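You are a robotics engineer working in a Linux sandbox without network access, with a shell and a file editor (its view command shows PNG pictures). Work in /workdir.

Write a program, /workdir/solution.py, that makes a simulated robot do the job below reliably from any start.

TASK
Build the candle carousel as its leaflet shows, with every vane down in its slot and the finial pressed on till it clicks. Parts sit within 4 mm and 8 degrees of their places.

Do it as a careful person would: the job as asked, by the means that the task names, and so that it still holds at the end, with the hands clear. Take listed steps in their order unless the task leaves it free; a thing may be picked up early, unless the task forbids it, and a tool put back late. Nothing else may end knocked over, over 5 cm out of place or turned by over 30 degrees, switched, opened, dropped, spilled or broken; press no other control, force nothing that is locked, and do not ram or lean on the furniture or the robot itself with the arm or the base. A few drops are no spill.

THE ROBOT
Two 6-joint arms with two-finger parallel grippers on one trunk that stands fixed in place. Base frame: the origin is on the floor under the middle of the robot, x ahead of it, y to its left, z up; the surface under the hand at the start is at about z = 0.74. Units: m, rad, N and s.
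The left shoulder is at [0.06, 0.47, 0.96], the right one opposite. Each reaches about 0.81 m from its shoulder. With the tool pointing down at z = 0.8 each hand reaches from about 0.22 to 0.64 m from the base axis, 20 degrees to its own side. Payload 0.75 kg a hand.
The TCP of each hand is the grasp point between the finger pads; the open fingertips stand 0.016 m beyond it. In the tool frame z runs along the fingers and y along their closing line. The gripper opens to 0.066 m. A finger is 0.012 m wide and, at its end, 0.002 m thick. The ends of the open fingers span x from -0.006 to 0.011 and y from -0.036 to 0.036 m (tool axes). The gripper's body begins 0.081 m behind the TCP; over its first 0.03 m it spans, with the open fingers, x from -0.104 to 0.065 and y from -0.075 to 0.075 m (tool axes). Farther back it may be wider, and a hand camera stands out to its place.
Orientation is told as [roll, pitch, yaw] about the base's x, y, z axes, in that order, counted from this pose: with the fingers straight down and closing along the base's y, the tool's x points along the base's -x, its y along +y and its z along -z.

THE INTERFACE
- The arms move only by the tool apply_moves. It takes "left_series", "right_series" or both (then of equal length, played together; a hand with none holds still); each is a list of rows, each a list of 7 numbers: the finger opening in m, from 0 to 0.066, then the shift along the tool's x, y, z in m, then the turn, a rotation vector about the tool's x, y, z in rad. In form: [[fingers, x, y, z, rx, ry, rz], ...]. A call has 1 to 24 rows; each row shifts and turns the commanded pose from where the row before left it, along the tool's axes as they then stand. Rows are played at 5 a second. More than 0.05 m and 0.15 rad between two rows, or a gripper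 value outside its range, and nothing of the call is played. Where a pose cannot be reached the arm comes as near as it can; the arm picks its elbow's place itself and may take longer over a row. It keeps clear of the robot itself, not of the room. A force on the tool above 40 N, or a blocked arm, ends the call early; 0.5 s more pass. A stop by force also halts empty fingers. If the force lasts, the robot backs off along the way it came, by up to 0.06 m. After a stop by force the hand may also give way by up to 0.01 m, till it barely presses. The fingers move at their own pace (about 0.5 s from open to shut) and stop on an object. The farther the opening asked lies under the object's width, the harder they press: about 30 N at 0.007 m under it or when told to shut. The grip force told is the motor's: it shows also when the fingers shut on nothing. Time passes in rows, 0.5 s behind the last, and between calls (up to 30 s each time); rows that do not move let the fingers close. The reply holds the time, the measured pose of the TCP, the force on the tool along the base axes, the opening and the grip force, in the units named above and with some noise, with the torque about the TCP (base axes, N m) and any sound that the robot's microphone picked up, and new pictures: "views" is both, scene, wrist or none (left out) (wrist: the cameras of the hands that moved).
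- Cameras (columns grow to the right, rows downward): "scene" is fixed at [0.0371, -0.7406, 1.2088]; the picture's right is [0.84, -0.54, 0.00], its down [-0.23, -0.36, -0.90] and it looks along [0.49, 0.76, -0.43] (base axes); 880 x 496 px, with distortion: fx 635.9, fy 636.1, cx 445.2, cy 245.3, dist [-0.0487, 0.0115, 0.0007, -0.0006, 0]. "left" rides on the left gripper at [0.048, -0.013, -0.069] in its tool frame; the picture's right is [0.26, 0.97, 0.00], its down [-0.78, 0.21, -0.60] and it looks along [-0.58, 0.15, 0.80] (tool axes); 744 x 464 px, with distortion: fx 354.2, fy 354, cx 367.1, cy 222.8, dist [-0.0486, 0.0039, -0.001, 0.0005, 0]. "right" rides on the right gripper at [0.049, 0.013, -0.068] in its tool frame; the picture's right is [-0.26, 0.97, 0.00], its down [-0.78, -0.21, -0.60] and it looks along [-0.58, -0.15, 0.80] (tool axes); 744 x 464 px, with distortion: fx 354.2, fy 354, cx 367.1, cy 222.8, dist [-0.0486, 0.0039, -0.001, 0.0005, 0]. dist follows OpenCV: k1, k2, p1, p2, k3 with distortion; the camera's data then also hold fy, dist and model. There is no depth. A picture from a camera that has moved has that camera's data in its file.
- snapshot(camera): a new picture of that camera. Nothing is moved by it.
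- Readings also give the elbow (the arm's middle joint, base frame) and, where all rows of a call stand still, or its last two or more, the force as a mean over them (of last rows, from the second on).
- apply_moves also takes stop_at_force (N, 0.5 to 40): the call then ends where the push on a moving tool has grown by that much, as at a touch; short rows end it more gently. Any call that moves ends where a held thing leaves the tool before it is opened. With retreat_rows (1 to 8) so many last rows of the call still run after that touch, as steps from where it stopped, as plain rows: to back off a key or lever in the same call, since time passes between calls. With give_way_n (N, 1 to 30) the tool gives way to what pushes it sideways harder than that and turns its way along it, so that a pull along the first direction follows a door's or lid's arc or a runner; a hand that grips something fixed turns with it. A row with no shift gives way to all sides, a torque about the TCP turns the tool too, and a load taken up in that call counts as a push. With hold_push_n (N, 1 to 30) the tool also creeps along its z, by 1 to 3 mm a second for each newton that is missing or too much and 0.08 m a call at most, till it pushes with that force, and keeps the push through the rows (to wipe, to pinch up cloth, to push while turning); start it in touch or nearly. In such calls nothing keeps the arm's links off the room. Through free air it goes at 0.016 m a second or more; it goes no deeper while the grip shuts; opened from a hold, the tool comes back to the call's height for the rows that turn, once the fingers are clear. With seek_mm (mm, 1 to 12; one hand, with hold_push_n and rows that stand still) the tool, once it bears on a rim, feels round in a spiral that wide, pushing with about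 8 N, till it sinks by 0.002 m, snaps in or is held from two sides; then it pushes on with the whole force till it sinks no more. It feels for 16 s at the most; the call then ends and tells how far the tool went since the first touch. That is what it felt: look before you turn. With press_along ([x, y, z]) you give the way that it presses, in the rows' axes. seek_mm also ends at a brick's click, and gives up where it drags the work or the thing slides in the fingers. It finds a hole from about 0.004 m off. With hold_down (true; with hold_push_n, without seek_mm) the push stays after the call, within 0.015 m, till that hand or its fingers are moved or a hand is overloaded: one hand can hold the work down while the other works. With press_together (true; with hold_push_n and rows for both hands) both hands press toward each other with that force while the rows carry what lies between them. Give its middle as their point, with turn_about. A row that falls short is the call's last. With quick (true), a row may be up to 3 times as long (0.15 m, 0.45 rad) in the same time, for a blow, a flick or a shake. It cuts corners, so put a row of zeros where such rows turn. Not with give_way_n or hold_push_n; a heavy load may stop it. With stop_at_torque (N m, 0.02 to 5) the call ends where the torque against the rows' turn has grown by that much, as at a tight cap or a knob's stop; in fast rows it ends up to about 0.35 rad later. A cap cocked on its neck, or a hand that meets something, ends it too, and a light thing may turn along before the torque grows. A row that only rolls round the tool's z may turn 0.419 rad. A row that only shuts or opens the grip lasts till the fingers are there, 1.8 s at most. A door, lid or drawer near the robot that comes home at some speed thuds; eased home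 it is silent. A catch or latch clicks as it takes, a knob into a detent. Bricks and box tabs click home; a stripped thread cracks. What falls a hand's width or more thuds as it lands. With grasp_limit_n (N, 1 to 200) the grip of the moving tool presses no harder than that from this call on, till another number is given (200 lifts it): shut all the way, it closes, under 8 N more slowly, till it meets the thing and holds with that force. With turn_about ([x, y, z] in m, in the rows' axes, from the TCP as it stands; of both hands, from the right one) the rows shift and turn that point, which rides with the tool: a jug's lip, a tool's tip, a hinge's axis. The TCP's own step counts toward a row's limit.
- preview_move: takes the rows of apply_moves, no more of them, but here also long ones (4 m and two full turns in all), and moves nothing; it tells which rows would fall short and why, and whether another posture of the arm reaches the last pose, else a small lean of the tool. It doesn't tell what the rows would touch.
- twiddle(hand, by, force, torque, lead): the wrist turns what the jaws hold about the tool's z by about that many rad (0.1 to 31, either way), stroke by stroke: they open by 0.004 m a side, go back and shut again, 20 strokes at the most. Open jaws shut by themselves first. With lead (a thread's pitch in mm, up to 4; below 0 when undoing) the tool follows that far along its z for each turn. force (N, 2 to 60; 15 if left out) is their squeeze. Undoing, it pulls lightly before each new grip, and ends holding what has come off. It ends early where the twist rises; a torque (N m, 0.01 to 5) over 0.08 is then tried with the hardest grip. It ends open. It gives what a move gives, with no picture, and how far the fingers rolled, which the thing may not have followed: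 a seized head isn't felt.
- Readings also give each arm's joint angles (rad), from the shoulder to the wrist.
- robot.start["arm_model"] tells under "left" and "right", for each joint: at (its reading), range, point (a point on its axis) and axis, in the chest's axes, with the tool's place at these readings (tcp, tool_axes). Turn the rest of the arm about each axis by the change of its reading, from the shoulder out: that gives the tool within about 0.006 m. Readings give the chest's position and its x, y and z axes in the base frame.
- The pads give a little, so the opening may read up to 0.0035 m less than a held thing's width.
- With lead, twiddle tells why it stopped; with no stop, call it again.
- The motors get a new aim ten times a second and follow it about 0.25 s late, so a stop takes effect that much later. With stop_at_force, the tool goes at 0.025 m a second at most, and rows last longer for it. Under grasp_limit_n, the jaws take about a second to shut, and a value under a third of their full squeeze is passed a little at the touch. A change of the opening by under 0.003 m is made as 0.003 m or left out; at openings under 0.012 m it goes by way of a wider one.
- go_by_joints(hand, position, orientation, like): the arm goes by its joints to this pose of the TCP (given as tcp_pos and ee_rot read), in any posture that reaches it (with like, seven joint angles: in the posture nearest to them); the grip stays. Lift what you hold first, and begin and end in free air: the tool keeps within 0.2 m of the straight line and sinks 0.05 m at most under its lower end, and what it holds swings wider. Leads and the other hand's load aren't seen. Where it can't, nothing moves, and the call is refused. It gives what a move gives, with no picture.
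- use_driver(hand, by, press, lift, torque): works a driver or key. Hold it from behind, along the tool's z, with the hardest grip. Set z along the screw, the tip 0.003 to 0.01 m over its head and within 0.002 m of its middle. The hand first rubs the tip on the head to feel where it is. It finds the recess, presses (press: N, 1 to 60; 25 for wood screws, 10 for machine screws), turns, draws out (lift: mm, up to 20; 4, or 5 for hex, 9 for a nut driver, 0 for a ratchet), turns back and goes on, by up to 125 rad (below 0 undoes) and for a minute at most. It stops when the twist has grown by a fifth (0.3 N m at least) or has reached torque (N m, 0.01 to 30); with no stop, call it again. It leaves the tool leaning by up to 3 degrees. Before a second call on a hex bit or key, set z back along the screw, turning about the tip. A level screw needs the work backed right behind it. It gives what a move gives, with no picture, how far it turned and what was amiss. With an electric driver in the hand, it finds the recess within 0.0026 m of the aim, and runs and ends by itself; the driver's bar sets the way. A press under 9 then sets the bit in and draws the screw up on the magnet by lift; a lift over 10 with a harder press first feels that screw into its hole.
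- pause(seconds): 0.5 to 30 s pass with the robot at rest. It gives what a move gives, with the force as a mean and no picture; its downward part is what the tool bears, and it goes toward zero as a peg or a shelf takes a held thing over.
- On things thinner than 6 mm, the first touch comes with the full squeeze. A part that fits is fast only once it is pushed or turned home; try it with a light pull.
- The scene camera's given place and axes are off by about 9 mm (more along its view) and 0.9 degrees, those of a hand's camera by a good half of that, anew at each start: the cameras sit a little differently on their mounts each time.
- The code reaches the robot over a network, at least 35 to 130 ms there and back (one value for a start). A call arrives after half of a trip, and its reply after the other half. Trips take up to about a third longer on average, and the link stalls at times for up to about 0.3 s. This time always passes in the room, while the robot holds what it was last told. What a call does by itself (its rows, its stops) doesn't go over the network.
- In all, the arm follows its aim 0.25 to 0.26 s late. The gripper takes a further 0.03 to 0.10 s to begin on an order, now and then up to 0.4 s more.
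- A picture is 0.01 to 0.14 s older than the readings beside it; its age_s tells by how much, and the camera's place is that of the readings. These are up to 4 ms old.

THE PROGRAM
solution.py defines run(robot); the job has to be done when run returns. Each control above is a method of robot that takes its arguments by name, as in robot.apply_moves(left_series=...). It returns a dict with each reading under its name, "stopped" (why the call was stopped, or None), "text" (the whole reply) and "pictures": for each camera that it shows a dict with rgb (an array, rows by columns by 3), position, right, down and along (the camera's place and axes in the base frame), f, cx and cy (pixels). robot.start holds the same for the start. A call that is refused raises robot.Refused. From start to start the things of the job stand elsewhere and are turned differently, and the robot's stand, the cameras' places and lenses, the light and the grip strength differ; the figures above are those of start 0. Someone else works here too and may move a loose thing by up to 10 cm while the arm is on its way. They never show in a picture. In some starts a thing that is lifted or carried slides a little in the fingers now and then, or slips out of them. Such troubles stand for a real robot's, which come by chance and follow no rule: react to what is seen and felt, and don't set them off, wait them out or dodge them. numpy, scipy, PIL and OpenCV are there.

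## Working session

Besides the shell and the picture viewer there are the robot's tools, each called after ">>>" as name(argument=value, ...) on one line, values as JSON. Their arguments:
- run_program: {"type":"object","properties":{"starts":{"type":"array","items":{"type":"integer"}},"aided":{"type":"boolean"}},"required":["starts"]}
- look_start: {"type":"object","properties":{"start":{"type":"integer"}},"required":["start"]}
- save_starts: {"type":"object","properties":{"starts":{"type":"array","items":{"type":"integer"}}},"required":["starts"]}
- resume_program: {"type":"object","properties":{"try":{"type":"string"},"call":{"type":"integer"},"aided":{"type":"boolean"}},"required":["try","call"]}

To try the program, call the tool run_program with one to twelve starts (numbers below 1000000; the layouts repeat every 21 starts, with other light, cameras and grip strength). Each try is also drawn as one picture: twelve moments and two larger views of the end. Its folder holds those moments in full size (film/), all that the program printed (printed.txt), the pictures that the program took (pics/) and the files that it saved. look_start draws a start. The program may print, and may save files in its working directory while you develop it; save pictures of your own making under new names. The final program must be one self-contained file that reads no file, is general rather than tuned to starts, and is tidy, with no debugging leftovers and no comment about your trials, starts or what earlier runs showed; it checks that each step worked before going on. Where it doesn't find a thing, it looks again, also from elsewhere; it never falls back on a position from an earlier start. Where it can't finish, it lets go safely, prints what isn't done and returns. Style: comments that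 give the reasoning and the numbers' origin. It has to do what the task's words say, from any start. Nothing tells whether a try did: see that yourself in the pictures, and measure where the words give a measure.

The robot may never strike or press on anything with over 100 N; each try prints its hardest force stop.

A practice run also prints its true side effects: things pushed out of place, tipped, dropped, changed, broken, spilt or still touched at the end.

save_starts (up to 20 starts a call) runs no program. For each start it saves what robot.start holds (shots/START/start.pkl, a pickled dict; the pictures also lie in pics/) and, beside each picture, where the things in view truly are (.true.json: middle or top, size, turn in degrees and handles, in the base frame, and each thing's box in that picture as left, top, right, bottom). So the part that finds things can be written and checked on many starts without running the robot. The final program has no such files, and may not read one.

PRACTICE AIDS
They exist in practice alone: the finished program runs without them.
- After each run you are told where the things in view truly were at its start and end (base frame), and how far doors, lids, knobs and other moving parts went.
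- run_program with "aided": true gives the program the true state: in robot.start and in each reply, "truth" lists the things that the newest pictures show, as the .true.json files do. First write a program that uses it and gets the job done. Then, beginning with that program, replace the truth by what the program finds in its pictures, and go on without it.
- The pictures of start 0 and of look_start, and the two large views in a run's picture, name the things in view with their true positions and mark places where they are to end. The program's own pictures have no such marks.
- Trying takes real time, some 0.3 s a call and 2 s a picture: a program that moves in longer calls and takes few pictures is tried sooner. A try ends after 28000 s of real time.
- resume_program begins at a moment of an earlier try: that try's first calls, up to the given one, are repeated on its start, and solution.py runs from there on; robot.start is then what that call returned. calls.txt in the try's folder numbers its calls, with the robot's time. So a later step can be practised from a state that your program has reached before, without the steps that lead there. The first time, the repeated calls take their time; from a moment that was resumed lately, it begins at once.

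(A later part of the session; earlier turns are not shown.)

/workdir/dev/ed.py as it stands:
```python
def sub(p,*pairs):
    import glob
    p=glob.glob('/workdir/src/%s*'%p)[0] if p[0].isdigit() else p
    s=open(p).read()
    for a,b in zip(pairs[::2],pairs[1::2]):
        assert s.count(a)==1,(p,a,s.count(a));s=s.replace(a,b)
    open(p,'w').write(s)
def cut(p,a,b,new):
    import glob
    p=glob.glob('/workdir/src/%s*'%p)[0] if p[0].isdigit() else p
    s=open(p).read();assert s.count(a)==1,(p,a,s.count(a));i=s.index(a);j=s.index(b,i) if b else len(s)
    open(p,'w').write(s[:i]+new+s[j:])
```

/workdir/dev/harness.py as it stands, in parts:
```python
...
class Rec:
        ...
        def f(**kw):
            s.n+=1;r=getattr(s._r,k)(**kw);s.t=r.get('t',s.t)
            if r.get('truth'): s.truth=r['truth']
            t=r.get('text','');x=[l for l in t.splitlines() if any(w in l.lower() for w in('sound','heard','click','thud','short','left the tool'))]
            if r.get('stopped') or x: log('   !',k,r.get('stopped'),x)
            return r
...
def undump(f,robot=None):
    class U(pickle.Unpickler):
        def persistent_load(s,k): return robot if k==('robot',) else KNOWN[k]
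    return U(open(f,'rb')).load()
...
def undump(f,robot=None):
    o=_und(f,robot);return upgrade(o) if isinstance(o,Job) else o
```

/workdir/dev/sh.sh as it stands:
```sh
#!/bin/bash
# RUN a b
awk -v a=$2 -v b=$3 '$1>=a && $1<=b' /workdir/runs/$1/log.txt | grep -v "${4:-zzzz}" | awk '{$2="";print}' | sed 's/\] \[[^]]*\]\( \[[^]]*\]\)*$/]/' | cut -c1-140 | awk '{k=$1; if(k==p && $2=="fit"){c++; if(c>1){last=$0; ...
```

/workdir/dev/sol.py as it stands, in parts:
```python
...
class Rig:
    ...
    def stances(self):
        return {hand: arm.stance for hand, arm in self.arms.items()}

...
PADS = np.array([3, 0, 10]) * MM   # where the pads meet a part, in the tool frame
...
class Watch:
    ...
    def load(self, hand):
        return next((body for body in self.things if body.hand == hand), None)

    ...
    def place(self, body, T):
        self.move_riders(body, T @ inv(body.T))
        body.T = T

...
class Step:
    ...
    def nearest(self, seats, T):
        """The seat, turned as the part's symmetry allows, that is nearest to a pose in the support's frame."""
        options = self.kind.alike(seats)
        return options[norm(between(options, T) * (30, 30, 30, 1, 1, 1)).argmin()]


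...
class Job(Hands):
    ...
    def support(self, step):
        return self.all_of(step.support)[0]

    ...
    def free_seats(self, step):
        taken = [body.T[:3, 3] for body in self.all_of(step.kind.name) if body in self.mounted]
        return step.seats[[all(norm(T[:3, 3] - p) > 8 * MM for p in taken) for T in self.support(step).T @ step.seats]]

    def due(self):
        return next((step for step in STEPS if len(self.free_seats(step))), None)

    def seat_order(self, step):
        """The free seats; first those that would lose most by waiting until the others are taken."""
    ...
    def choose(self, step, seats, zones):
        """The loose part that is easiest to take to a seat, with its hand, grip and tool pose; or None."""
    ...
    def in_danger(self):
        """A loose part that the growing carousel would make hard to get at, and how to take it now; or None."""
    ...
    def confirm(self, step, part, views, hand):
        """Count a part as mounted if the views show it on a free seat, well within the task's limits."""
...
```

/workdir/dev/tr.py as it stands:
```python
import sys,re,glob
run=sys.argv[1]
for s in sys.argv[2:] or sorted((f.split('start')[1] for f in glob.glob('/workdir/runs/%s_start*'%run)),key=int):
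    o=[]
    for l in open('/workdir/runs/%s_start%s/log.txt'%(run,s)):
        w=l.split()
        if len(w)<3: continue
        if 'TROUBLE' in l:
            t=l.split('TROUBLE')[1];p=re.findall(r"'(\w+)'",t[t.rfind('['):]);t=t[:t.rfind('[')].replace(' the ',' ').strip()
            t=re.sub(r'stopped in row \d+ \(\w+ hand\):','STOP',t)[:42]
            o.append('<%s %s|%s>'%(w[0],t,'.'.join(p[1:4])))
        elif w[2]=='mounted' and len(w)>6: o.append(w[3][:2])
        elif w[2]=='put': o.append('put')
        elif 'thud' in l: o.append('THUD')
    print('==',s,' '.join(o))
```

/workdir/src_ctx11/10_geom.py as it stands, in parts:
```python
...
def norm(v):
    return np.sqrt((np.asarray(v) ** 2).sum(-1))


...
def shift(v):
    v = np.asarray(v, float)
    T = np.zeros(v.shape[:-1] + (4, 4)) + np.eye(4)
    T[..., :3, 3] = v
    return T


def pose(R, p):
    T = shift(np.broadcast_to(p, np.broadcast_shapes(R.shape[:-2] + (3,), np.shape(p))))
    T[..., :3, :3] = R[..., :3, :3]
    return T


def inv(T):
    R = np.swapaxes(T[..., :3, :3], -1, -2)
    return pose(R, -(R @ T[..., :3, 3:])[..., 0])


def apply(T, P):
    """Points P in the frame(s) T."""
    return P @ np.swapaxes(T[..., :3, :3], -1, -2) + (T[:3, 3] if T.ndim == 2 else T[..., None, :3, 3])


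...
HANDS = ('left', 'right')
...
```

```bash
cd /workdir; grep -n "^def apply" -A6 src/10_geom.py; cat > /tmp/e.py <<'E'
from ed import sub,cut
sub('80','norm(apply(grips.G, PADS)[:, :2])','norm((grips.G @ shift(PADS))[:, :2, 3])')
E
PYTHONPATH=dev python /tmp/e.py
cat > dev/t_h.py <<'E'
from harness import *
import harness
class RR: n=0;t=0
harness.R=RR();harness.LOG=sys.stdout
harness.dump=lambda *a:None
job=undump('/workdir/runs/026_start23/tr_0959.pkl')
step=job.due();t=time.time()
c=job.choose(step,job.seat_order(step)[0],job.zones);print(c[1],c[2].cost,time.time()-t)
print(job.in_danger())
# confirm with the new relocate and sag
for run,n in (('026_start27',786),('026_start29',1187),('026_start33',1178),('026_start22',1274)):
    ck=max(int(f[-8:-4]) for f in glob.glob('/workdir/runs/%s/ck_*.pkl'%run) if int(f[-8:-4])<n)
    job=undump('/workdir/runs/%s/ck_%04d.pkl'%(run,ck));step=job.due();part=job.load('left') or job.load('right');hand=part.hand
    views,bodies,things,T,b0,sp=undump('/workdir/runs/%s/m_%04d.pkl'%(run,n))
    v0,bodies0,_,_,_,_=undump('/workdir/runs/%s/m_%04d.pkl'%(run,n-4))
    hub=job.support(step);job.place(hub,bodies0[1].T)
    rel=inv(hub.T)@bodies0[0].pose(v0[0].stances);seat=step.nearest(job.free_seats(step),rel)
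    for h in HANDS: job.arms[h].stance=views[0].stances[h]
    part.T,part.hand=hub.T@seat@step.sag,None
    print(run,job.confirm(step,part,views,hand))
E
./py dev/t_h.py | cut -c1-150
```

```text
72:def apply(T, P):
73-    """Points P in the frame(s) T."""
74-    return P @ np.swapaxes(T[..., :3, :3], -1, -2) + (T[:3, 3] if T.ndim == 2 else T[..., None, :3, 3])
75-
76-
77-def rotation(v):
78-    return Rotation.from_rotvec(v).as_matrix()
left [13.9] 0.8317475318908691
None
   0    0    fit l 2 hub 0.64/623 [ 0.7 -0.2 -0.1 -0.5 -0.3  1. ] [-1.2  0.2  0.3]
   0    0    fit l 2 vane 0.87/179 d0.4 hub 0.65/624 d0.1 rel [ 8.9 14.8 22.8 -1.8  3.1 59.8] [-1.3  0.4  0.3]
   0    0    fit l 2 vane 0.87/181 d0.0 hub 0.66/622 d0.0 rel [ 8.9 14.8 22.8 -1.7  3.1 59.9] [-1.3  0.4  0.4]
   0    0  mounted vane [ 0.3 -0.3  0.8  0.   3.4 -0.1] 0.87
026_start27 True
   0    0    fit l 2 hub 0.80/659 [-0.3 -1.3 -0.2  0.1  0.3 -0.1] [ 1.1 -0.8  1.1]
   0    0    fit l 2 vane 0.51/158 d0.9 hub 0.74/662 d0.6 rel [ -17.6    0.1   22.4    4.7   -0.  -179.9] [ 1.  -1.3  1.2]
   0    0    fit l 2 vane 0.52/157 d0.1 hub 0.73/660 d0.1 rel [-17.6   0.1  22.4  -4.7   0.1 179.9] [ 0.9 -1.3  1.2]
   0    0    fit l 2 vane 0.51/160 d0.3 hub 0.81/657 d0.1 rel [-17.7   0.2  22.4  -4.8   0.1 179.9] [ 1.1 -1.4  1.2]
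   0    0    fit l 2 vane 0.50/161 d0.0 hub 0.80/656 d0.0 rel [-17.7   0.2  22.4  -4.9   0.1 179.9] [ 1.  -1.4  1.2]
   0    0  NOT mounted vane [ 0.7 -0.2  0.4  0.   3.1 -0.1] 0.50
026_start29 False
   0    0    fit l 2 hub 0.84/603 [ 0.4  0.8  0.3  0.5 -0.4  0.9] [-0.7 -1.5  3.7]
   0    0    fit l 2 vane 0.79/189 d0.4 hub 0.79/607 d0.2 rel [-17.4   0.1  22.9  -5.3   0.3 179.2] [-0.1 -1.4  3.3]
   0    0    fit l 2 vane 0.79/189 d0.0 hub 0.80/608 d0.0 rel [-17.3   0.1  22.9  -5.3   0.3 179.2] [-0.  -1.4  3.3]
   0    0  mounted vane [ 0.3 -0.1  0.9  0.2  3.4 -0.7] 0.79
026_start33 True
   0    0    fit l 2 hub 0.67/495 [ 0.3  0.   0.2  0.4 -0.8 -0.1] [ 0.3 -0.3  0.7]
   0    0    fit l 2 vane 0.78/223 d0.4 hub 0.66/492 d0.1 rel [-17.5  -0.4  22.9  -4.9  -0.2 179.4] [ 0.3 -0.8  0.8]
   0    0    fit l 2 vane 0.79/225 d0.0 hub 0.66/491 d0.1 rel [-17.5  -0.4  22.9  -4.9  -0.2 179.4] [ 0.3 -0.8  0.8]
   0    0  mounted vane [ 0.5  0.4  0.9 -0.1  3.1 -0.6] 0.79
026_start22 True
```

```bash
cd /workdir; ./py -c "import harness"
```

```text
(no output)
```

>>> resume_program(try="026_start23", call=946, aided=true)

```text
start 23: the program ran to its end; ended at 2742 s after 216 calls; force stops 0; side effects: none; picture: runs/028_start23/film.png
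truly, at the start (base frame, m): carousel platter middle [0.619, -0.327, 0.83], turned 4.0 degrees; wooden tree middle [0.657, -0.151, 0.768], turned 3.0 degrees; wooden tree middle [0.596, -0.119, 0.776], turned 128.0 degrees; wooden tree middle [0.657, -0.069, 0.768], turned 26.0 degrees; turned post middle [0.378, -0.14, 0.818], turned -90.0 degrees; turned post middle [0.378, -0.2, 0.818], turned -90.0 degrees; cross beam middle [0.313, 0.03, 0.753], turned -90.0 degrees; small taper middle [0.303, -0.14, 0.784], turned -90.0 degrees; small taper middle [0.303, -0.19, 0.784], turned -90.0 degrees; small taper middle [0.303, -0.24, 0.784], turned -90.0 degrees; small taper middle [0.303, -0.29, 0.784], turned -90.0 degrees; rotor hub middle [0.456, -0.284, 0.763], turned -2.0 degrees; rotor vane middle [0.448, 0.345, 0.759], turned -155.0 degrees; rotor vane middle [0.324, 0.241, 0.759], turned -110.0 degrees; rotor vane middle [0.43, 0.23, 0.761], turned 1.0 degrees; rotor vane middle [0.586, 0.339, 0.758], turned -153.0 degrees
truly, at the end (base frame, m): carousel platter middle [0.488, 0.03, 0.849], turned 34.0 degrees; wooden tree middle [0.467, 0.06, 0.801], turned 3.0 degrees; wooden tree middle [0.524, 0.033, 0.801], turned 137.0 degrees; wooden tree middle [0.472, -0.002, 0.801], turned 13.0 degrees; turned post middle [0.488, -0.052, 0.834], turned -33.0 degrees; turned post middle [0.488, 0.112, 0.834], turned 135.0 degrees; cross beam middle [0.488, 0.029, 0.894], turned -90.0 degrees; small taper middle [0.547, 0.089, 0.802], turned -84.0 degrees; small taper middle [0.428, 0.089, 0.802], turned -39.0 degrees; small taper middle [0.547, -0.03, 0.802], turned 168.0 degrees; small taper middle [0.428, -0.029, 0.802], turned -126.0 degrees; rotor hub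 middle [0.487, 0.03, 0.929], turned 88.0 degrees; rotor vane middle [0.49, 0.089, 0.938], turned 88.0 degrees; rotor vane middle [0.485, -0.028, 0.939], turned -92.0 degrees; rotor vane middle [0.537, -0.001, 0.939], turned -32.0 degrees; rotor vane middle [0.539, 0.058, 0.939], turned 28.0 degrees
The carousel is built.
1162 2742 cpu 39
1162 2742 mounted 19 troubles 2
```

```bash
cd /workdir; dev/sh.sh 028_start23 940 1170 "settle\|fingers\|straight\|sink" | grep -v "fit . . .*rel" | cut -c1-150 | head -50
```

```text
946  resume; tcp diff [array([ 0. , -0.3, -0.1]), array([0. , 0.1, 0.3])]
946  pick vane left [654.4 213. 744.9] up [ 0. -0.9 0.4] w 2.2 cost 13.9 tilt 24 skew 60 at [56.7 -7.7 7.8]
951  fit l 1 vane 0.84/170 [-0.1 -0.3 0.5 2.6 0.8 2.5]
951  fit l 1 vane 0.84/168 [-0. 0.1 0. 0. 0. 0. ]
953  fit l 2 vane 0.90/338 [-0.2 0.6 -0.4 -1.3 -0.7 -1.5]
953  fit l 1 vane 0.95/168 [-0.2 0.4 -0.2 -0.7 -0.2 -0.5]
960  fit l 1 vane 0.73/88 [ 2.3 -7.4 -4. -2.1 -3.2 4.9]
960  fit l 1 vane 0.93/85 [ 0.1 -0.2 -0.2 -0.1 -0.5 0.6]
960  handover left [389.9 161.3 876.6] w 2.2 at [32.5 0.8 12.3]
967  fit r 2 vane 0.87/189 [-0.1 0.1 0. -0.1 -0.6 0.6]
972  fit r 3 vane 0.82/363 [ 0.1 -0. -0. 0.1 -0.2 0.3]
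983  fit r 2 vane 0.70/221 [-0.3 -1.4 1.3 0.9 1. 2.6]
983  fit r 2 vane 0.68/220 [ 0. -0.1 -0.1 1.5 -0.6 2.6]
983  mount vane right [-17. 0. 22.] tilt 68
990  fit r 2 hub 0.77/591 [ 0. 0. -0. -0. 0. -0.]
1010  fit r 2 hub 0.74/643 [ 0.6 0. -0.2 -0.5 -2. 0.1]
1010  mounted vane [ 0.6 -0.1 0.8 0.8 3.4 -0.1] 0.77
1010  pick finial left [441.5 182.7 753.5] up [-0.6 -0.8 0.1] w 18.2 cost 3.0 tilt 35 skew 0 at [ 2.2 0. 28.7]
1016  fit l 1 finial 0.81/91 [ 0.6 2.5 -0.2 1.7 -1.7 -0. ]
1016  fit l 1 finial 0.81/91 [ 0. 0.2 0. 0.5 -0.4 -0. ]
1018  fit l 2 finial 0.88/210 [ 0.7 -0.3 -0.1 -0.5 0.6 -0. ]
1018  fit l 1 finial 0.95/108 [-0. 0. 0. 0.6 -0.8 0. ]
  ..1018  fit l 2 racks 0.86/47 [ 0.6 1. -1.2 -0. 0. -0.1]
1028  fit l 1 finial 0.97/90 [ 0. -0.5 -0.4 -0.1 0.1 -0. ]
1028  handover left [409.2 139.3 844.5] w 18.2 at [ 0.8 -0.9 32.2]
1034  fit r 2 finial 0.89/156 [-0.3 -0.1 -0.1 -1. 1.7 -0. ]
1034  put down finial left
1039  forget finial [368.4 342.9 755.7]
1041  TROUBLE the finial could not be taken to its place in that grip ['bring']
1058  detect 7 fini 0.87 [368.5 318.9 753.4] up 0.12 missing []
1058  pick finial left [368.5 318.9 753.4] up [-0.7 -0.7 0.1] w 14.2 cost 1.7 tilt 1 skew 0 at [2. 0. 5.3]
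1061  fit l 1 finial 0.87/91 [ 1.5 1.2 -0.7 0.6 -1.1 -0. ]
1061  fit l 1 finial 0.88/91 [ 0.1 0.1 -0.2 -0.7 0.8 -0. ]
1063  fit l 2 finial 0.88/212 [-0.3 -0.3 -0. 0.1 -0.4 -0. ]
1063  fit l 1 finial 0.90/116 [ 0. -0. -0.1 -0.4 0.6 -0. ]
  ..1063  fit l 2 racks 0.82/374 [ 1. 0.4 0.3 -0. -0.2 0.1]
1068  fit l 1 finial 0.62/97 [ 1.8 -0.4 -0.4 -1.7 2.7 0. ]
1068  fit l 1 finial 0.82/101 [ 0.1 0.1 -0.1 -0. 0.1 0. ]
1068  handover left [439. 125.1 910.6] w 18.2 at [ 0.8 1.3 32. ]
1075  fit r 2 finial 0.82/192 [-0. 0.2 -0.1 0.1 0.7 0. ]
1080  fit r 3 finial 0.80/296 [-0. -0.1 -0.1 -0.3 0.3 -0. ]
1094  fit r 2 finial 0.90/181 [-0.2 0.1 0.6 0.1 -0.4 0. ]
1094  mount finial right [ 0. 0. 22.] tilt 38
1100  fit r 2 hub 0.81/1061 [-0.1 -0.3 0.2 0.1 -0.1 -0. ]
1115  press 2 F [6.2 8.3 9.6] [ 0.8 0.4 -1.3] snaps 0
1118  ! apply_moves None ['heard: snap']
1118  press 5 F [10. 13.3 15.1] [-0.3 -1.1 -1.2] snaps 1
1121  press 0 F [2.9 2.5 0. ] [ 0.4 -0.8 0.4] snaps 1
1125  fit r 2 hub 0.82/1098 [-0.7 -0.5 0.5 0.1 -0.7 -0. ]
1125  mounted finial [-0. -0.2 -0.2 -0.1 -0.1 -0.1] 0.81
```

>>> run_program(starts=[42,49,51,53,55,56,57,58,59,60,61,62], aided=false)

```text
start 42: the program ran to its end; ended at 2959 s after 1288 calls; force stops 0; side effects: none; picture: runs/029_start42/film.png
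truly, at the start (base frame, m): carousel platter middle [0.608, -0.32, 0.83], turned -90.0 degrees; wooden tree middle [0.75, -0.226, 0.75], turned 83.0 degrees; wooden tree middle [0.708, -0.189, 0.768], turned 179.0 degrees; wooden tree middle [0.617, -0.223, 0.776], turned -132.0 degrees; turned post middle [0.428, -0.19, 0.818], turned -90.0 degrees; turned post middle [0.428, -0.25, 0.818], turned -90.0 degrees; cross beam middle [0.363, -0.074, 0.753], turned 114.0 degrees; small taper middle [0.353, -0.19, 0.784], turned -90.0 degrees; small taper middle [0.353, -0.24, 0.784], turned -90.0 degrees; small taper middle [0.353, -0.29, 0.784], turned -90.0 degrees; small taper middle [0.353, -0.34, 0.784], turned -90.0 degrees; rotor hub middle [0.499, -0.356, 0.763], turned -172.0 degrees; rotor vane middle [0.415, 0.285, 0.758], turned 176.0 degrees; rotor vane middle [0.367, 0.197, 0.758], turned 0.0 degrees; rotor vane middle [0.618, 0.255, 0.759], turned 101.0 degrees; rotor vane middle [0.482, 0.163, 0.761], turned 21.0 degrees
truly, at the end (base frame, m): carousel platter middle [0.538, -0.026, 0.849], turned -80.0 degrees; wooden tree middle [0.515, 0.002, 0.801], turned -109.0 degrees; wooden tree middle [0.525, -0.06, 0.801], turned -115.0 degrees; wooden tree middle [0.574, -0.02, 0.801], turned -125.0 degrees; turned post middle [0.539, -0.108, 0.834], turned -35.0 degrees; turned post middle [0.537, 0.056, 0.834], turned 128.0 degrees; cross beam middle [0.537, -0.025, 0.894], turned -90.0 degrees; small taper middle [0.597, 0.034, 0.802], turned -84.0 degrees; small taper middle [0.478, 0.033, 0.802], turned 65.0 degrees; small taper middle [0.598, -0.085, 0.802], turned 173.0 degrees; small taper middle [0.479, -0.086, 0.802], turned -97.0 degrees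; rotor hub middle [0.538, -0.026, 0.929], turned -20.0 degrees; rotor vane middle [0.483, -0.006, 0.939], turned 160.0 degrees; rotor vane middle [0.548, -0.084, 0.938], turned -80.0 degrees; rotor vane middle [0.583, 0.012, 0.938], turned 40.0 degrees; rotor vane middle [0.493, -0.063, 0.939], turned -140.0 degrees
The carousel is built.
1288 2959 cpu 257
1288 2959 mounted 19 troubles 2

start 49: the program ran to its end; ended at 2265 s after 959 calls; force stops 0; side effects: none; picture: runs/029_start49/film.png
truly, at the start (base frame, m): carousel platter middle [0.569, -0.201, 0.83], turned 113.0 degrees; wooden tree middle [0.652, 0.049, 0.768], turned 62.0 degrees; wooden tree middle [0.35, -0.067, 0.776], turned 88.0 degrees; wooden tree middle [0.624, -0.097, 0.776], turned -163.0 degrees; turned post middle [0.378, -0.14, 0.818], turned -90.0 degrees; turned post middle [0.378, -0.2, 0.818], turned -90.0 degrees; cross beam middle [0.291, -0.001, 0.753], turned 89.0 degrees; small taper middle [0.303, -0.14, 0.784], turned -90.0 degrees; small taper middle [0.303, -0.19, 0.784], turned -90.0 degrees; small taper middle [0.303, -0.24, 0.784], turned -90.0 degrees; small taper middle [0.303, -0.29, 0.784], turned -90.0 degrees; rotor hub middle [0.628, -0.344, 0.762], turned 83.0 degrees; rotor vane middle [0.345, 0.337, 0.759], turned -141.0 degrees; rotor vane middle [0.344, 0.28, 0.767], turned 0.0 degrees; rotor vane middle [0.511, 0.281, 0.759], turned 171.0 degrees; rotor vane middle [0.494, 0.35, 0.767], turned 0.0 degrees
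truly, at the end (base frame, m): carousel platter middle [0.488, 0.03, 0.849], turned 152.0 degrees; wooden tree middle [0.469, 0.061, 0.801], turned 111.0 degrees; wooden tree middle [0.524, 0.031, 0.801], turned 94.0 degrees; wooden tree middle [0.471, -0.001, 0.801], turned -150.0 degrees; turned post middle [0.488, 0.112, 0.834], turned -34.0 degrees; turned post middle [0.488, -0.052, 0.834], turned -57.0 degrees; cross beam middle [0.488, 0.031, 0.894], turned 90.0 degrees; small taper middle [0.429, -0.03, 0.802], turned -52.0 degrees; small taper middle [0.547, 0.09, 0.802], turned -100.0 degrees; small taper middle [0.429, 0.09, 0.802], turned 71.0 degrees; small taper middle [0.548, -0.029, 0.802], turned 154.0 degrees; rotor hub middle [0.488, 0.03, 0.929], turned -153.0 degrees; rotor vane middle [0.485, -0.029, 0.938], turned -93.0 degrees; rotor vane middle [0.491, 0.088, 0.939], turned 88.0 degrees; rotor vane middle [0.436, 0.003, 0.939], turned -153.0 degrees; rotor vane middle [0.538, -0.002, 0.938], turned -33.0 degrees
The carousel is built.
959 2265 cpu 242
959 2265 mounted 19 troubles 1

start 51: the program ran to its end; ended at 4423 s after 1773 calls; force stops 0; side effects: none; picture: runs/029_start51/film.png
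truly, at the start (base frame, m): carousel platter middle [0.556, -0.296, 0.83], turned -130.0 degrees; wooden tree middle [0.63, -0.163, 0.776], turned -118.0 degrees; wooden tree middle [0.58, -0.159, 0.776], turned 82.0 degrees; wooden tree middle [0.622, -0.118, 0.776], turned -89.0 degrees; turned post middle [0.378, -0.14, 0.818], turned -90.0 degrees; turned post middle [0.378, -0.2, 0.818], turned -90.0 degrees; cross beam middle [0.337, 0.044, 0.753], turned -96.0 degrees; small taper middle [0.303, -0.14, 0.784], turned -90.0 degrees; small taper middle [0.303, -0.19, 0.784], turned -90.0 degrees; small taper middle [0.303, -0.24, 0.784], turned -90.0 degrees; small taper middle [0.303, -0.29, 0.784], turned -90.0 degrees; rotor hub middle [0.369, -0.274, 0.763], turned -62.0 degrees; rotor vane middle [0.287, 0.334, 0.761], turned -79.0 degrees; rotor vane middle [0.262, 0.203, 0.752], turned -79.0 degrees; rotor vane middle [0.39, 0.199, 0.758], turned 110.0 degrees; rotor vane middle [0.63, 0.199, 0.758], turned 74.0 degrees
truly, at the end (base frame, m): carousel platter middle [0.488, 0.03, 0.849], turned -87.0 degrees; wooden tree middle [0.524, 0.031, 0.801], turned -108.0 degrees; wooden tree middle [0.469, 0.06, 0.801], turned -5.0 degrees; wooden tree middle [0.471, -0.002, 0.801], turned -70.0 degrees; turned post middle [0.488, -0.052, 0.834], turned -112.0 degrees; turned post middle [0.488, 0.112, 0.834], turned 135.0 degrees; cross beam middle [0.488, 0.03, 0.894], turned 90.0 degrees; small taper middle [0.429, 0.089, 0.802], turned -58.0 degrees; small taper middle [0.547, 0.09, 0.802], turned -92.0 degrees; small taper middle [0.428, -0.03, 0.802], turned -122.0 degrees; rotor hub middle [0.488, 0.03, 0.929], turned 93.0 degrees; rotor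 vane middle [0.485, 0.088, 0.939], turned 93.0 degrees; rotor vane middle [0.527, 0.284, 0.759], turned 96.0 degrees; rotor vane middle [0.44, -0.002, 0.939], turned -147.0 degrees; rotor vane middle [0.541, 0.004, 0.937], turned -27.0 degrees; rotor vane middle [0.538, 0.062, 0.937], turned 33.0 degrees
1773 4423 FAILED RuntimeError('enough')
1773 4423 cpu 647
1773 4423 mounted 17 troubles 13

start 53: the program ran to its end; ended at 2539 s after 1093 calls; force stops 0; side effects: none; picture: runs/029_start53/film.png
truly, at the start (base frame, m): carousel platter middle [0.496, -0.407, 0.83], turned 13.0 degrees; wooden tree middle [0.462, -0.24, 0.776], turned 57.0 degrees; wooden tree middle [0.575, -0.222, 0.776], turned 54.0 degrees; wooden tree middle [0.572, -0.096, 0.776], turned -172.0 degrees; turned post middle [0.328, -0.24, 0.818], turned -90.0 degrees; turned post middle [0.328, -0.3, 0.818], turned -90.0 degrees; cross beam middle [0.263, -0.07, 0.753], turned -90.0 degrees; small taper middle [0.253, -0.24, 0.784], turned -90.0 degrees; small taper middle [0.253, -0.29, 0.784], turned -90.0 degrees; small taper middle [0.253, -0.34, 0.784], turned -90.0 degrees; small taper middle [0.253, -0.39, 0.784], turned -90.0 degrees; rotor hub middle [0.378, -0.432, 0.763], turned 61.0 degrees; rotor vane middle [0.294, 0.25, 0.767], turned 0.0 degrees; rotor vane middle [0.337, 0.166, 0.758], turned -4.0 degrees; rotor vane middle [0.3, 0.074, 0.759], turned 150.0 degrees; rotor vane middle [0.567, 0.127, 0.758], turned 18.0 degrees
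truly, at the end (base frame, m): carousel platter middle [0.438, -0.07, 0.849], turned 29.0 degrees; wooden tree middle [0.421, -0.039, 0.801], turned 143.0 degrees; wooden tree middle [0.474, -0.071, 0.801], turned 81.0 degrees; wooden tree middle [0.42, -0.101, 0.801], turned -160.0 degrees; turned post middle [0.438, 0.012, 0.834], turned 34.0 degrees; turned post middle [0.438, -0.152, 0.834], turned -152.0 degrees; cross beam middle [0.438, -0.07, 0.894], turned 90.0 degrees; small taper middle [0.498, -0.011, 0.802], turned -90.0 degrees; small taper middle [0.379, -0.01, 0.802], turned 11.0 degrees; small taper middle [0.379, -0.129, 0.802], turned 8.0 degrees; small taper middle [0.498, -0.13, 0.802], turned -161.0 degrees; rotor hub middle [0.438, -0.07, 0.929], turned -152.0 degrees; rotor vane middle [0.44, -0.012, 0.939], turned 88.0 degrees; rotor vane middle [0.386, -0.097, 0.939], turned -152.0 degrees; rotor vane middle [0.49, -0.043, 0.939], turned 28.0 degrees; rotor vane middle [0.389, -0.039, 0.939], turned 148.0 degrees
The carousel is built.
1093 2539 cpu 354
1093 2539 mounted 19 troubles 2

start 55: the program ran to its end; ended at 3775 s after 1549 calls; force stops 0; side effects: none; picture: runs/029_start55/film.png
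truly, at the start (base frame, m): carousel platter middle [0.53, -0.217, 0.83], turned 0.0 degrees; wooden tree middle [0.471, -0.057, 0.776], turned -48.0 degrees; wooden tree middle [0.586, -0.126, 0.776], turned -57.0 degrees; wooden tree middle [0.625, -0.068, 0.776], turned 15.0 degrees; turned post middle [0.378, -0.09, 0.818], turned -90.0 degrees; turned post middle [0.378, -0.15, 0.818], turned -90.0 degrees; cross beam middle [0.313, 0.08, 0.753], turned -90.0 degrees; small taper middle [0.303, -0.09, 0.784], turned -90.0 degrees; small taper middle [0.303, -0.14, 0.784], turned -90.0 degrees; small taper middle [0.303, -0.19, 0.784], turned -90.0 degrees; small taper middle [0.303, -0.24, 0.784], turned -90.0 degrees; rotor hub middle [0.384, -0.251, 0.763], turned -55.0 degrees; rotor vane middle [0.361, 0.402, 0.758], turned 126.0 degrees; rotor vane middle [0.344, 0.33, 0.767], turned 0.0 degrees; rotor vane middle [0.265, 0.116, 0.75], turned -81.0 degrees; rotor vane middle [0.602, 0.348, 0.758], turned -110.0 degrees
truly, at the end (base frame, m): carousel platter middle [0.488, 0.08, 0.849], turned -89.0 degrees; wooden tree middle [0.524, 0.081, 0.801], turned -82.0 degrees; wooden tree middle [0.471, 0.049, 0.801], turned 48.0 degrees; wooden tree middle [0.47, 0.111, 0.801], turned -25.0 degrees; turned post middle [0.488, 0.162, 0.834], turned -64.0 degrees; turned post middle [0.488, -0.002, 0.834], turned -116.0 degrees; cross beam middle [0.489, 0.08, 0.894], turned -90.0 degrees; small taper middle [0.548, 0.139, 0.802], turned -76.0 degrees; small taper middle [0.429, 0.02, 0.802], turned -50.0 degrees; small taper middle [0.547, 0.02, 0.802], turned 160.0 degrees; small taper middle [0.429, 0.139, 0.802], turned 80.0 degrees; rotor hub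 middle [0.488, 0.08, 0.929], turned 82.0 degrees; rotor vane middle [0.48, 0.021, 0.936], turned -98.0 degrees; rotor vane middle [0.497, 0.137, 0.941], turned 82.0 degrees; rotor vane middle [0.434, 0.058, 0.939], turned -158.0 degrees; rotor vane middle [0.543, 0.101, 0.938], turned 22.0 degrees
1549 3775 FAILED RuntimeError('enough')
1549 3775 cpu 575
1549 3775 mounted 17 troubles 13

start 56: the program ran to its end; ended at 2605 s after 1118 calls; force stops 0; side effects: none; picture: runs/029_start56/film.png
truly, at the start (base frame, m): carousel platter middle [0.567, -0.331, 0.83], turned -89.0 degrees; wooden tree middle [0.626, -0.066, 0.757], turned 87.0 degrees; wooden tree middle [0.454, -0.164, 0.776], turned 8.0 degrees; wooden tree middle [0.38, -0.109, 0.776], turned 143.0 degrees; turned post middle [0.328, -0.14, 0.818], turned -90.0 degrees; turned post middle [0.328, -0.2, 0.818], turned -90.0 degrees; cross beam middle [0.263, 0.03, 0.753], turned -90.0 degrees; small taper middle [0.253, -0.14, 0.784], turned -90.0 degrees; small taper middle [0.253, -0.19, 0.784], turned -90.0 degrees; small taper middle [0.253, -0.24, 0.784], turned -90.0 degrees; small taper middle [0.253, -0.29, 0.784], turned -90.0 degrees; rotor hub middle [0.384, -0.224, 0.763], turned -170.0 degrees; rotor vane middle [0.239, 0.373, 0.755], turned 9.0 degrees; rotor vane middle [0.294, 0.28, 0.767], turned 0.0 degrees; rotor vane middle [0.403, 0.289, 0.76], turned 20.0 degrees; rotor vane middle [0.57, 0.272, 0.75], turned -31.0 degrees
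truly, at the end (base frame, m): carousel platter middle [0.439, 0.029, 0.849], turned -85.0 degrees; wooden tree middle [0.419, 0.059, 0.801], turned -70.0 degrees; wooden tree middle [0.424, -0.003, 0.801], turned -74.0 degrees; wooden tree middle [0.475, 0.032, 0.801], turned 81.0 degrees; turned post middle [0.439, 0.111, 0.834], turned -44.0 degrees; turned post middle [0.439, -0.053, 0.834], turned -180.0 degrees; cross beam middle [0.439, 0.029, 0.894], turned -90.0 degrees; small taper middle [0.379, 0.089, 0.802], turned 83.0 degrees; small taper middle [0.499, 0.088, 0.802], turned -87.0 degrees; small taper middle [0.498, -0.03, 0.802], turned 151.0 degrees; small taper middle [0.379, -0.03, 0.802], turned 8.0 degrees; rotor hub middle [0.439, 0.029, 0.929], turned -11.0 degrees; rotor vane middle [0.381, 0.041, 0.938], turned 169.0 degrees; rotor vane middle [0.42, 0.085, 0.938], turned 109.0 degrees; rotor vane middle [0.496, 0.018, 0.939], turned -11.0 degrees; rotor vane middle [0.478, 0.073, 0.938], turned 49.0 degrees
The carousel is built.
1118 2605 cpu 346
1118 2605 mounted 19 troubles 5

start 57: the program ran to its end; ended at 2757 s after 1238 calls; force stops 0; side effects: none; picture: runs/029_start57/film.png
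truly, at the start (base frame, m): carousel platter middle [0.494, -0.234, 0.83], turned -72.0 degrees; wooden tree middle [0.636, -0.104, 0.776], turned 67.0 degrees; wooden tree middle [0.631, 0.098, 0.776], turned -74.0 degrees; wooden tree middle [0.595, -0.174, 0.776], turned -157.0 degrees; turned post middle [0.378, -0.14, 0.818], turned -90.0 degrees; turned post middle [0.378, -0.2, 0.818], turned -90.0 degrees; cross beam middle [0.313, 0.03, 0.753], turned -90.0 degrees; small taper middle [0.303, -0.14, 0.784], turned -90.0 degrees; small taper middle [0.303, -0.19, 0.784], turned -90.0 degrees; small taper middle [0.303, -0.24, 0.784], turned -90.0 degrees; small taper middle [0.303, -0.29, 0.784], turned -90.0 degrees; rotor hub middle [0.356, -0.295, 0.763], turned -2.0 degrees; rotor vane middle [0.29, 0.31, 0.762], turned -76.0 degrees; rotor vane middle [0.395, 0.286, 0.759], turned -15.0 degrees; rotor vane middle [0.344, 0.21, 0.767], turned 0.0 degrees; rotor vane middle [0.579, 0.245, 0.758], turned 7.0 degrees
truly, at the end (base frame, m): carousel platter middle [0.482, 0.031, 0.849], turned -88.0 degrees; wooden tree middle [0.465, -0.001, 0.801], turned 78.0 degrees; wooden tree middle [0.517, 0.032, 0.801], turned -103.0 degrees; wooden tree middle [0.462, 0.061, 0.801], turned -115.0 degrees; turned post middle [0.483, -0.051, 0.834], turned -32.0 degrees; turned post middle [0.48, 0.113, 0.834], turned 154.0 degrees; cross beam middle [0.482, 0.03, 0.894], turned -89.0 degrees; small taper middle [0.421, 0.089, 0.802], turned -44.0 degrees; small taper middle [0.54, 0.091, 0.802], turned -100.0 degrees; small taper middle [0.423, -0.029, 0.802], turned -127.0 degrees; rotor hub middle [0.481, 0.031, 0.929], turned -140.0 degrees; rotor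 vane middle [0.492, -0.027, 0.939], turned -80.0 degrees; rotor vane middle [0.437, -0.007, 0.938], turned -140.0 degrees; rotor vane middle [0.471, 0.089, 0.939], turned 100.0 degrees; rotor vane middle [0.426, 0.05, 0.938], turned 160.0 degrees; rotor vane middle [0.526, 0.069, 0.939], turned 40.0 degrees
The carousel is built.
1238 2757 cpu 291
1238 2757 mounted 19 troubles 5

start 58: the program ran to its end; ended at 7294 s after 2867 calls; force stops 0; side effects: bt nest was pushed out of place; bt eggcup was pushed out of place; bt tray was pushed out of place; picture: runs/029_start58/film.png
truly, at the start (base frame, m): carousel platter middle [0.623, -0.246, 0.83], turned 173.0 degrees; wooden tree middle [0.314, -0.096, 0.776], turned -155.0 degrees; wooden tree middle [0.504, -0.184, 0.776], turned -10.0 degrees; wooden tree middle [0.421, -0.131, 0.776], turned -177.0 degrees; turned post middle [0.378, -0.14, 0.818], turned -90.0 degrees; turned post middle [0.378, -0.2, 0.818], turned -90.0 degrees; cross beam middle [0.284, 0.043, 0.753], turned -110.0 degrees; small taper middle [0.303, -0.14, 0.784], turned -90.0 degrees; small taper middle [0.303, -0.19, 0.784], turned -90.0 degrees; small taper middle [0.303, -0.24, 0.784], turned -90.0 degrees; small taper middle [0.303, -0.29, 0.784], turned -90.0 degrees; rotor hub middle [0.507, -0.259, 0.763], turned 101.0 degrees; rotor vane middle [0.423, 0.333, 0.761], turned -5.0 degrees; rotor vane middle [0.288, 0.277, 0.758], turned -28.0 degrees; rotor vane middle [0.344, 0.21, 0.767], turned 0.0 degrees; rotor vane middle [0.605, 0.371, 0.752], turned -20.0 degrees
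truly, at the end (base frame, m): carousel platter middle [0.453, -0.042, 0.866], turned 41.0 degrees; wooden tree middle [0.598, -0.237, 0.758], turned 67.0 degrees; wooden tree middle [0.656, -0.311, 0.75], turned 85.0 degrees; turned post middle [0.697, -0.27, 0.76], turned 23.0 degrees; cross beam middle [0.549, -0.513, 0.751], turned 14.0 degrees; small taper middle [0.644, -0.211, 0.746], turned 0.0 degrees; small taper middle [0.711, -0.282, 0.746], turned 53.0 degrees; rotor hub middle [0.56, -0.569, 0.755], turned -76.0 degrees; rotor vane middle [0.423, 0.332, 0.761], turned -5.0 degrees; rotor vane middle [0.287, 0.277, 0.758], turned -29.0 degrees; rotor vane middle [0.343, 0.21, 0.767], turned 0.0 degrees; rotor vane middle [0.606, 0.371, 0.752], turned -21.0 degrees; rotor vane middle [0.494, 0.28, 0.767], turned 0.0 degrees; rotor vane middle [0.541, 0.213, 0.758], turned 41.0 degrees; carousel finial middle [0.655, 0.23, 0.749], turned 64.0 degrees; clothespin middle [0.583, 0.46, 0.749], turned 2.0 degrees
2867 7293 FAILED RuntimeError('enough')
2867 7293 cpu 982
2867 7293 mounted 11 troubles 13

start 59: the program ran to its end; ended at 2115 s after 941 calls; force stops 0; side effects: none; picture: runs/029_start59/film.png
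truly, at the start (base frame, m): carousel platter middle [0.588, -0.395, 0.83], turned -152.0 degrees; wooden tree middle [0.629, -0.14, 0.776], turned 175.0 degrees; wooden tree middle [0.548, -0.262, 0.776], turned 54.0 degrees; wooden tree middle [0.425, -0.266, 0.776], turned -1.0 degrees; turned post middle [0.378, -0.24, 0.818], turned -90.0 degrees; turned post middle [0.378, -0.3, 0.818], turned -90.0 degrees; cross beam middle [0.313, -0.07, 0.753], turned -90.0 degrees; small taper middle [0.303, -0.24, 0.784], turned -90.0 degrees; small taper middle [0.303, -0.29, 0.784], turned -90.0 degrees; small taper middle [0.303, -0.34, 0.784], turned -90.0 degrees; small taper middle [0.303, -0.39, 0.784], turned -90.0 degrees; rotor hub middle [0.434, -0.398, 0.763], turned 145.0 degrees; rotor vane middle [0.344, 0.25, 0.767], turned 0.0 degrees; rotor vane middle [0.344, 0.18, 0.767], turned 0.0 degrees; rotor vane middle [0.298, 0.088, 0.757], turned -143.0 degrees; rotor vane middle [0.463, 0.126, 0.759], turned -9.0 degrees
truly, at the end (base frame, m): carousel platter middle [0.488, -0.07, 0.849], turned -86.0 degrees; wooden tree middle [0.468, -0.04, 0.801], turned 82.0 degrees; wooden tree middle [0.523, -0.068, 0.801], turned 53.0 degrees; wooden tree middle [0.472, -0.102, 0.801], turned -98.0 degrees; turned post middle [0.488, -0.152, 0.834], turned -175.0 degrees; turned post middle [0.488, 0.012, 0.834], turned 69.0 degrees; cross beam middle [0.488, -0.07, 0.894], turned -90.0 degrees; small taper middle [0.547, -0.011, 0.802], turned -94.0 degrees; small taper middle [0.429, -0.129, 0.802], turned -126.0 degrees; small taper middle [0.547, -0.129, 0.802], turned 171.0 degrees; small taper middle [0.428, -0.011, 0.802], turned 50.0 degrees;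 rotor hub middle [0.488, -0.07, 0.929], turned -87.0 degrees; rotor vane middle [0.438, -0.101, 0.939], turned -147.0 degrees; rotor vane middle [0.485, -0.011, 0.938], turned 93.0 degrees; rotor vane middle [0.537, -0.038, 0.938], turned 32.0 degrees; rotor vane middle [0.54, -0.097, 0.939], turned -27.0 degrees
The carousel is built.
941 2116 cpu 236
941 2116 mounted 19 troubles 0

start 60: the program ran to its end; ended at 2136 s after 943 calls; force stops 0; side effects: none; picture: runs/029_start60/film.png
truly, at the start (base frame, m): carousel platter middle [0.567, -0.275, 0.83], turned 12.0 degrees; wooden tree middle [0.658, -0.052, 0.768], turned 103.0 degrees; wooden tree middle [0.263, -0.068, 0.776], turned 174.0 degrees; wooden tree middle [0.487, -0.182, 0.776], turned 3.0 degrees; turned post middle [0.378, -0.14, 0.818], turned -90.0 degrees; turned post middle [0.378, -0.2, 0.818], turned -90.0 degrees; cross beam middle [0.291, 0.085, 0.753], turned -75.0 degrees; small taper middle [0.303, -0.14, 0.784], turned -90.0 degrees; small taper middle [0.303, -0.19, 0.784], turned -90.0 degrees; small taper middle [0.303, -0.24, 0.784], turned -90.0 degrees; small taper middle [0.303, -0.29, 0.784], turned -90.0 degrees; rotor hub middle [0.36, -0.356, 0.76], turned -13.0 degrees; rotor vane middle [0.344, 0.35, 0.767], turned 0.0 degrees; rotor vane middle [0.291, 0.274, 0.758], turned 164.0 degrees; rotor vane middle [0.344, 0.21, 0.767], turned 0.0 degrees; rotor vane middle [0.549, 0.422, 0.751], turned 14.0 degrees
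truly, at the end (base frame, m): carousel platter middle [0.488, 0.03, 0.849], turned 32.0 degrees; wooden tree middle [0.471, -0.002, 0.801], turned 149.0 degrees; wooden tree middle [0.524, 0.031, 0.801], turned -138.0 degrees; wooden tree middle [0.469, 0.06, 0.801], turned -118.0 degrees; turned post middle [0.488, -0.052, 0.834], turned -28.0 degrees; turned post middle [0.488, 0.112, 0.834], turned 12.0 degrees; cross beam middle [0.489, 0.029, 0.894], turned 90.0 degrees; small taper middle [0.429, -0.029, 0.802], turned -118.0 degrees; small taper middle [0.428, 0.09, 0.802], turned 85.0 degrees; small taper middle [0.547, 0.09, 0.802], turned -110.0 degrees; small taper middle [0.548, -0.029, 0.802], turned 146.0 degrees; rotor hub middle [0.488, 0.03, 0.929], turned 153.0 degrees; rotor vane middle [0.537, 0.062, 0.938], turned 33.0 degrees; rotor vane middle [0.491, -0.029, 0.938], turned -87.0 degrees; rotor vane middle [0.54, 0.003, 0.939], turned -27.0 degrees; rotor vane middle [0.436, 0.056, 0.938], turned 153.0 degrees
The carousel is built.
943 2136 cpu 252
943 2136 mounted 19 troubles 0

start 61: the program ran to its end; ended at 4918 s after 1918 calls; force stops 1, the hardest at 40 N; side effects: cc hub on the floor; picture: runs/029_start61/film.png
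truly, at the start (base frame, m): carousel platter middle [0.656, -0.18, 0.83], turned -1.0 degrees; wooden tree middle [0.316, 0.015, 0.776], turned -29.0 degrees; wooden tree middle [0.483, -0.068, 0.776], turned -107.0 degrees; wooden tree middle [0.7, 0.253, 0.768], turned -161.0 degrees; turned post middle [0.428, -0.04, 0.818], turned -90.0 degrees; turned post middle [0.428, -0.1, 0.818], turned -90.0 degrees; cross beam middle [0.356, 0.172, 0.753], turned -105.0 degrees; small taper middle [0.353, -0.04, 0.784], turned -90.0 degrees; small taper middle [0.353, -0.09, 0.784], turned -90.0 degrees; small taper middle [0.353, -0.14, 0.784], turned -90.0 degrees; small taper middle [0.353, -0.19, 0.784], turned -90.0 degrees; rotor hub middle [0.506, -0.202, 0.763], turned 110.0 degrees; rotor vane middle [0.41, 0.451, 0.758], turned 132.0 degrees; rotor vane middle [0.367, 0.363, 0.758], turned -3.0 degrees; rotor vane middle [0.394, 0.31, 0.767], turned 0.0 degrees; rotor vane middle [0.544, 0.45, 0.767], turned 0.0 degrees
truly, at the end (base frame, m): carousel platter middle [0.536, 0.13, 0.849], turned 41.0 degrees; wooden tree middle [0.571, 0.137, 0.801], turned 18.0 degrees; wooden tree middle [0.512, 0.157, 0.801], turned 36.0 degrees; wooden tree middle [0.524, 0.096, 0.801], turned -130.0 degrees; turned post middle [0.537, 0.212, 0.834], turned -68.0 degrees; turned post middle [0.535, 0.048, 0.834], turned -20.0 degrees; cross beam middle [0.536, 0.13, 0.894], turned 90.0 degrees; small taper middle [0.596, 0.189, 0.802], turned -54.0 degrees; small taper middle [0.478, 0.065, 0.806], turned -53.0 degrees; small taper middle [0.477, 0.19, 0.802], turned 51.0 degrees; small taper middle [0.595, 0.07, 0.802], turned 17.0 degrees; rotor vane middle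 [0.41, 0.451, 0.758], turned 132.0 degrees; rotor vane middle [0.367, 0.363, 0.758], turned -3.0 degrees; rotor vane middle [0.394, 0.31, 0.767], turned 0.0 degrees; rotor vane middle [0.544, 0.45, 0.767], turned 0.0 degrees; rotor vane middle [0.544, 0.38, 0.767], turned 0.0 degrees
1918 4918 FAILED RuntimeError('enough')
1918 4918 cpu 599
1918 4918 mounted 11 troubles 13

start 62: the program ran to its end; ended at 2459 s after 1104 calls; force stops 0; side effects: none; picture: runs/029_start62/film.png
truly, at the start (base frame, m): carousel platter middle [0.619, -0.299, 0.83], turned -16.0 degrees; wooden tree middle [0.539, -0.171, 0.776], turned 143.0 degrees; wooden tree middle [0.628, 0.06, 0.776], turned -43.0 degrees; wooden tree middle [0.514, -0.234, 0.776], turned 62.0 degrees; turned post middle [0.378, -0.19, 0.818], turned -90.0 degrees; turned post middle [0.378, -0.25, 0.818], turned -90.0 degrees; cross beam middle [0.29, -0.038, 0.753], turned 103.0 degrees; small taper middle [0.303, -0.19, 0.784], turned -90.0 degrees; small taper middle [0.303, -0.24, 0.784], turned -90.0 degrees; small taper middle [0.303, -0.29, 0.784], turned -90.0 degrees; small taper middle [0.303, -0.34, 0.784], turned -90.0 degrees; rotor hub middle [0.449, -0.298, 0.763], turned 175.0 degrees; rotor vane middle [0.339, 0.312, 0.757], turned 142.0 degrees; rotor vane middle [0.344, 0.23, 0.767], turned 0.0 degrees; rotor vane middle [0.313, 0.134, 0.758], turned 163.0 degrees; rotor vane middle [0.526, 0.312, 0.758], turned 59.0 degrees
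truly, at the end (base frame, m): carousel platter middle [0.488, -0.02, 0.849], turned 29.0 degrees; wooden tree middle [0.469, -0.05, 0.801], turned 118.0 degrees; wooden tree middle [0.471, 0.012, 0.801], turned -63.0 degrees; wooden tree middle [0.524, -0.02, 0.801], turned 37.0 degrees; turned post middle [0.488, 0.062, 0.834], turned -1.0 degrees; turned post middle [0.488, -0.102, 0.834], turned -117.0 degrees; cross beam middle [0.489, -0.02, 0.894], turned -90.0 degrees; small taper middle [0.429, -0.079, 0.802], turned -129.0 degrees; small taper middle [0.548, 0.039, 0.802], turned -97.0 degrees; small taper middle [0.429, 0.04, 0.802], turned 41.0 degrees; small taper middle [0.548, -0.079, 0.802], turned 159.0 degrees; rotor hub middle [0.488, -0.02, 0.929], turned -95.0 degrees; rotor vane middle [0.536, -0.054, 0.938], turned -35.0 degrees; rotor vane middle [0.494, 0.038, 0.939], turned 85.0 degrees; rotor vane middle [0.441, 0.014, 0.939], turned 145.0 degrees; rotor vane middle [0.542, 0.004, 0.938], turned 25.0 degrees
The carousel is built.
1104 2459 cpu 244
1104 2459 mounted 19 troubles 2
```

```bash
cd /workdir; python dev/tr.py 029 | cut -c1-900
```

```text
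== 42 pl tr tr tr po po <480 beam does not go on|run.enter> be ta <642 taper has slid in fingers|run.approach> ta ta ta hu va va va va va va fi
== 49 pl tr tr tr po po <274 beam is not where it was|take.pick> be ta ta ta ta hu va va va va va va fi
== 51 put put pl tr tr tr <309 post is not where it was|take.pick> po po be ta ta ta ta <660 platter is not to be seen clearly|run.approach.look> <683 hub does not sit in its place|run> hu va va va <845 vane has shifted|take> <851 vane has shifted|take> va va <1087 fingers did not get vane|take.pick.grasp> <1292 vane is not where it was|take.pick> <1497 vane is not where it was|take.pick> <1602 arm cannot follow a straight line here|run.enter.line_up> put <1609 vane could not be taken to its place in th|> <1648 vane does not lie in hand as expected|take.pick.track> put <1733 vane could not be taken to its place in th|> put <1773 vane could not be taken to its place in th|>
== 53 pl tr tr tr po po be <452 taper has slid in fingers|run.approach> ta ta ta ta hu va va va <783 fingers did not get vane|hand_over.grasp> va va va fi
== 55 <184 vane is not where it was|fetch_early.take.pick> pl tr <485 tree does not sit in its place|run> tr tr po po be ta ta ta ta hu va va va va va <1422 no vane can be taken to its place|> <1434 no vane can be taken to its place|> <1448 no vane can be taken to its place|> <1461 no vane can be taken to its place|> <1473 no vane can be taken to its place|> <1483 no vane can be taken to its place|> <1496 no vane can be taken to its place|> <1510 no vane can be taken to its place|> <1521 no vane can be taken to its place|> <1534 no vane can be taken to its place|> <1549 no vane can be taken to its place|>
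== 56 pl tr tr tr po <289 post does not lie in hand as expected|take.pick.track> po be ta ta ta ta hu va va <690 vane has slid in fingers|run.approach> put <697 vane could not be taken to its place in th|> va va va <928 fingers did not get vane|take.pick.grasp> put <960 vane could not be taken to its place in th|> va fi
== 57 pl tr tr tr po po be ta ta ta ta <660 hub does not go on|run.enter> hu va va va va <917 fingers did not get vane|take.pick.grasp> <965 vane has slid in fingers|hand_over.check_grips> va <1039 there is no clear way for right arm|hand_over.go> va fi ta ta <1230 taper is not where it was|take.pick> ta
== 58 pl tr <300 tree does not sit in its place|run> tr tr po po be ta ta ta ta <746 hub does not sit in its place|run> <963 no platter is to be found|find_again> <1131 no platter is to be found|find_again> <1298 no platter is to be found|find_again> <1643 no hub is to be found|find_again> <1814 no hub is to be found|find_again> <1989 no hub is to be found|find_again> <2165 no platter is to be found|find_again> THUD <2338 no platter is to be found|find_again> <2517 no platter is to be found|find_again> <2689 no platter is to be found|find_again> <2867 no platter is to be found|find_again>
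== 59 pl tr tr tr po po be ta ta ta ta hu va va va va va va fi
== 60 pl tr tr tr po po be ta ta ta ta hu va va va va va va fi
== 61 put <89 platter has shifted|take> <94 platter has shifted|take> <99 platter is not where it was|take.pick> pl tr <264 STOP force on tool passed its limit at 40 |take.pick.grasp> tr tr po po be ta ta ta put <897 taper could not be taken to its place in t|> <928 taper is not where it was|take.pick> ta hu <1081 vane is not where it was|take.pick> THUD <1291 hub is not to be seen clearly|run.approach.look> <1298 hub is not to be seen clearly|run.approach.look> put <1396 no hub is to be found|find_again> <1572 no hub is to be found|find_again> <1741 no hub is to be found|find_again> <1918 no hub is to be found|find_again>
== 62 pl tr tr tr po po be ta ta ta ta hu va va va va va va <998 finial does not lie in hand as expected|take.pick.track> <1004 finial does not lie in hand as expected|hand_over.track> put fi
```

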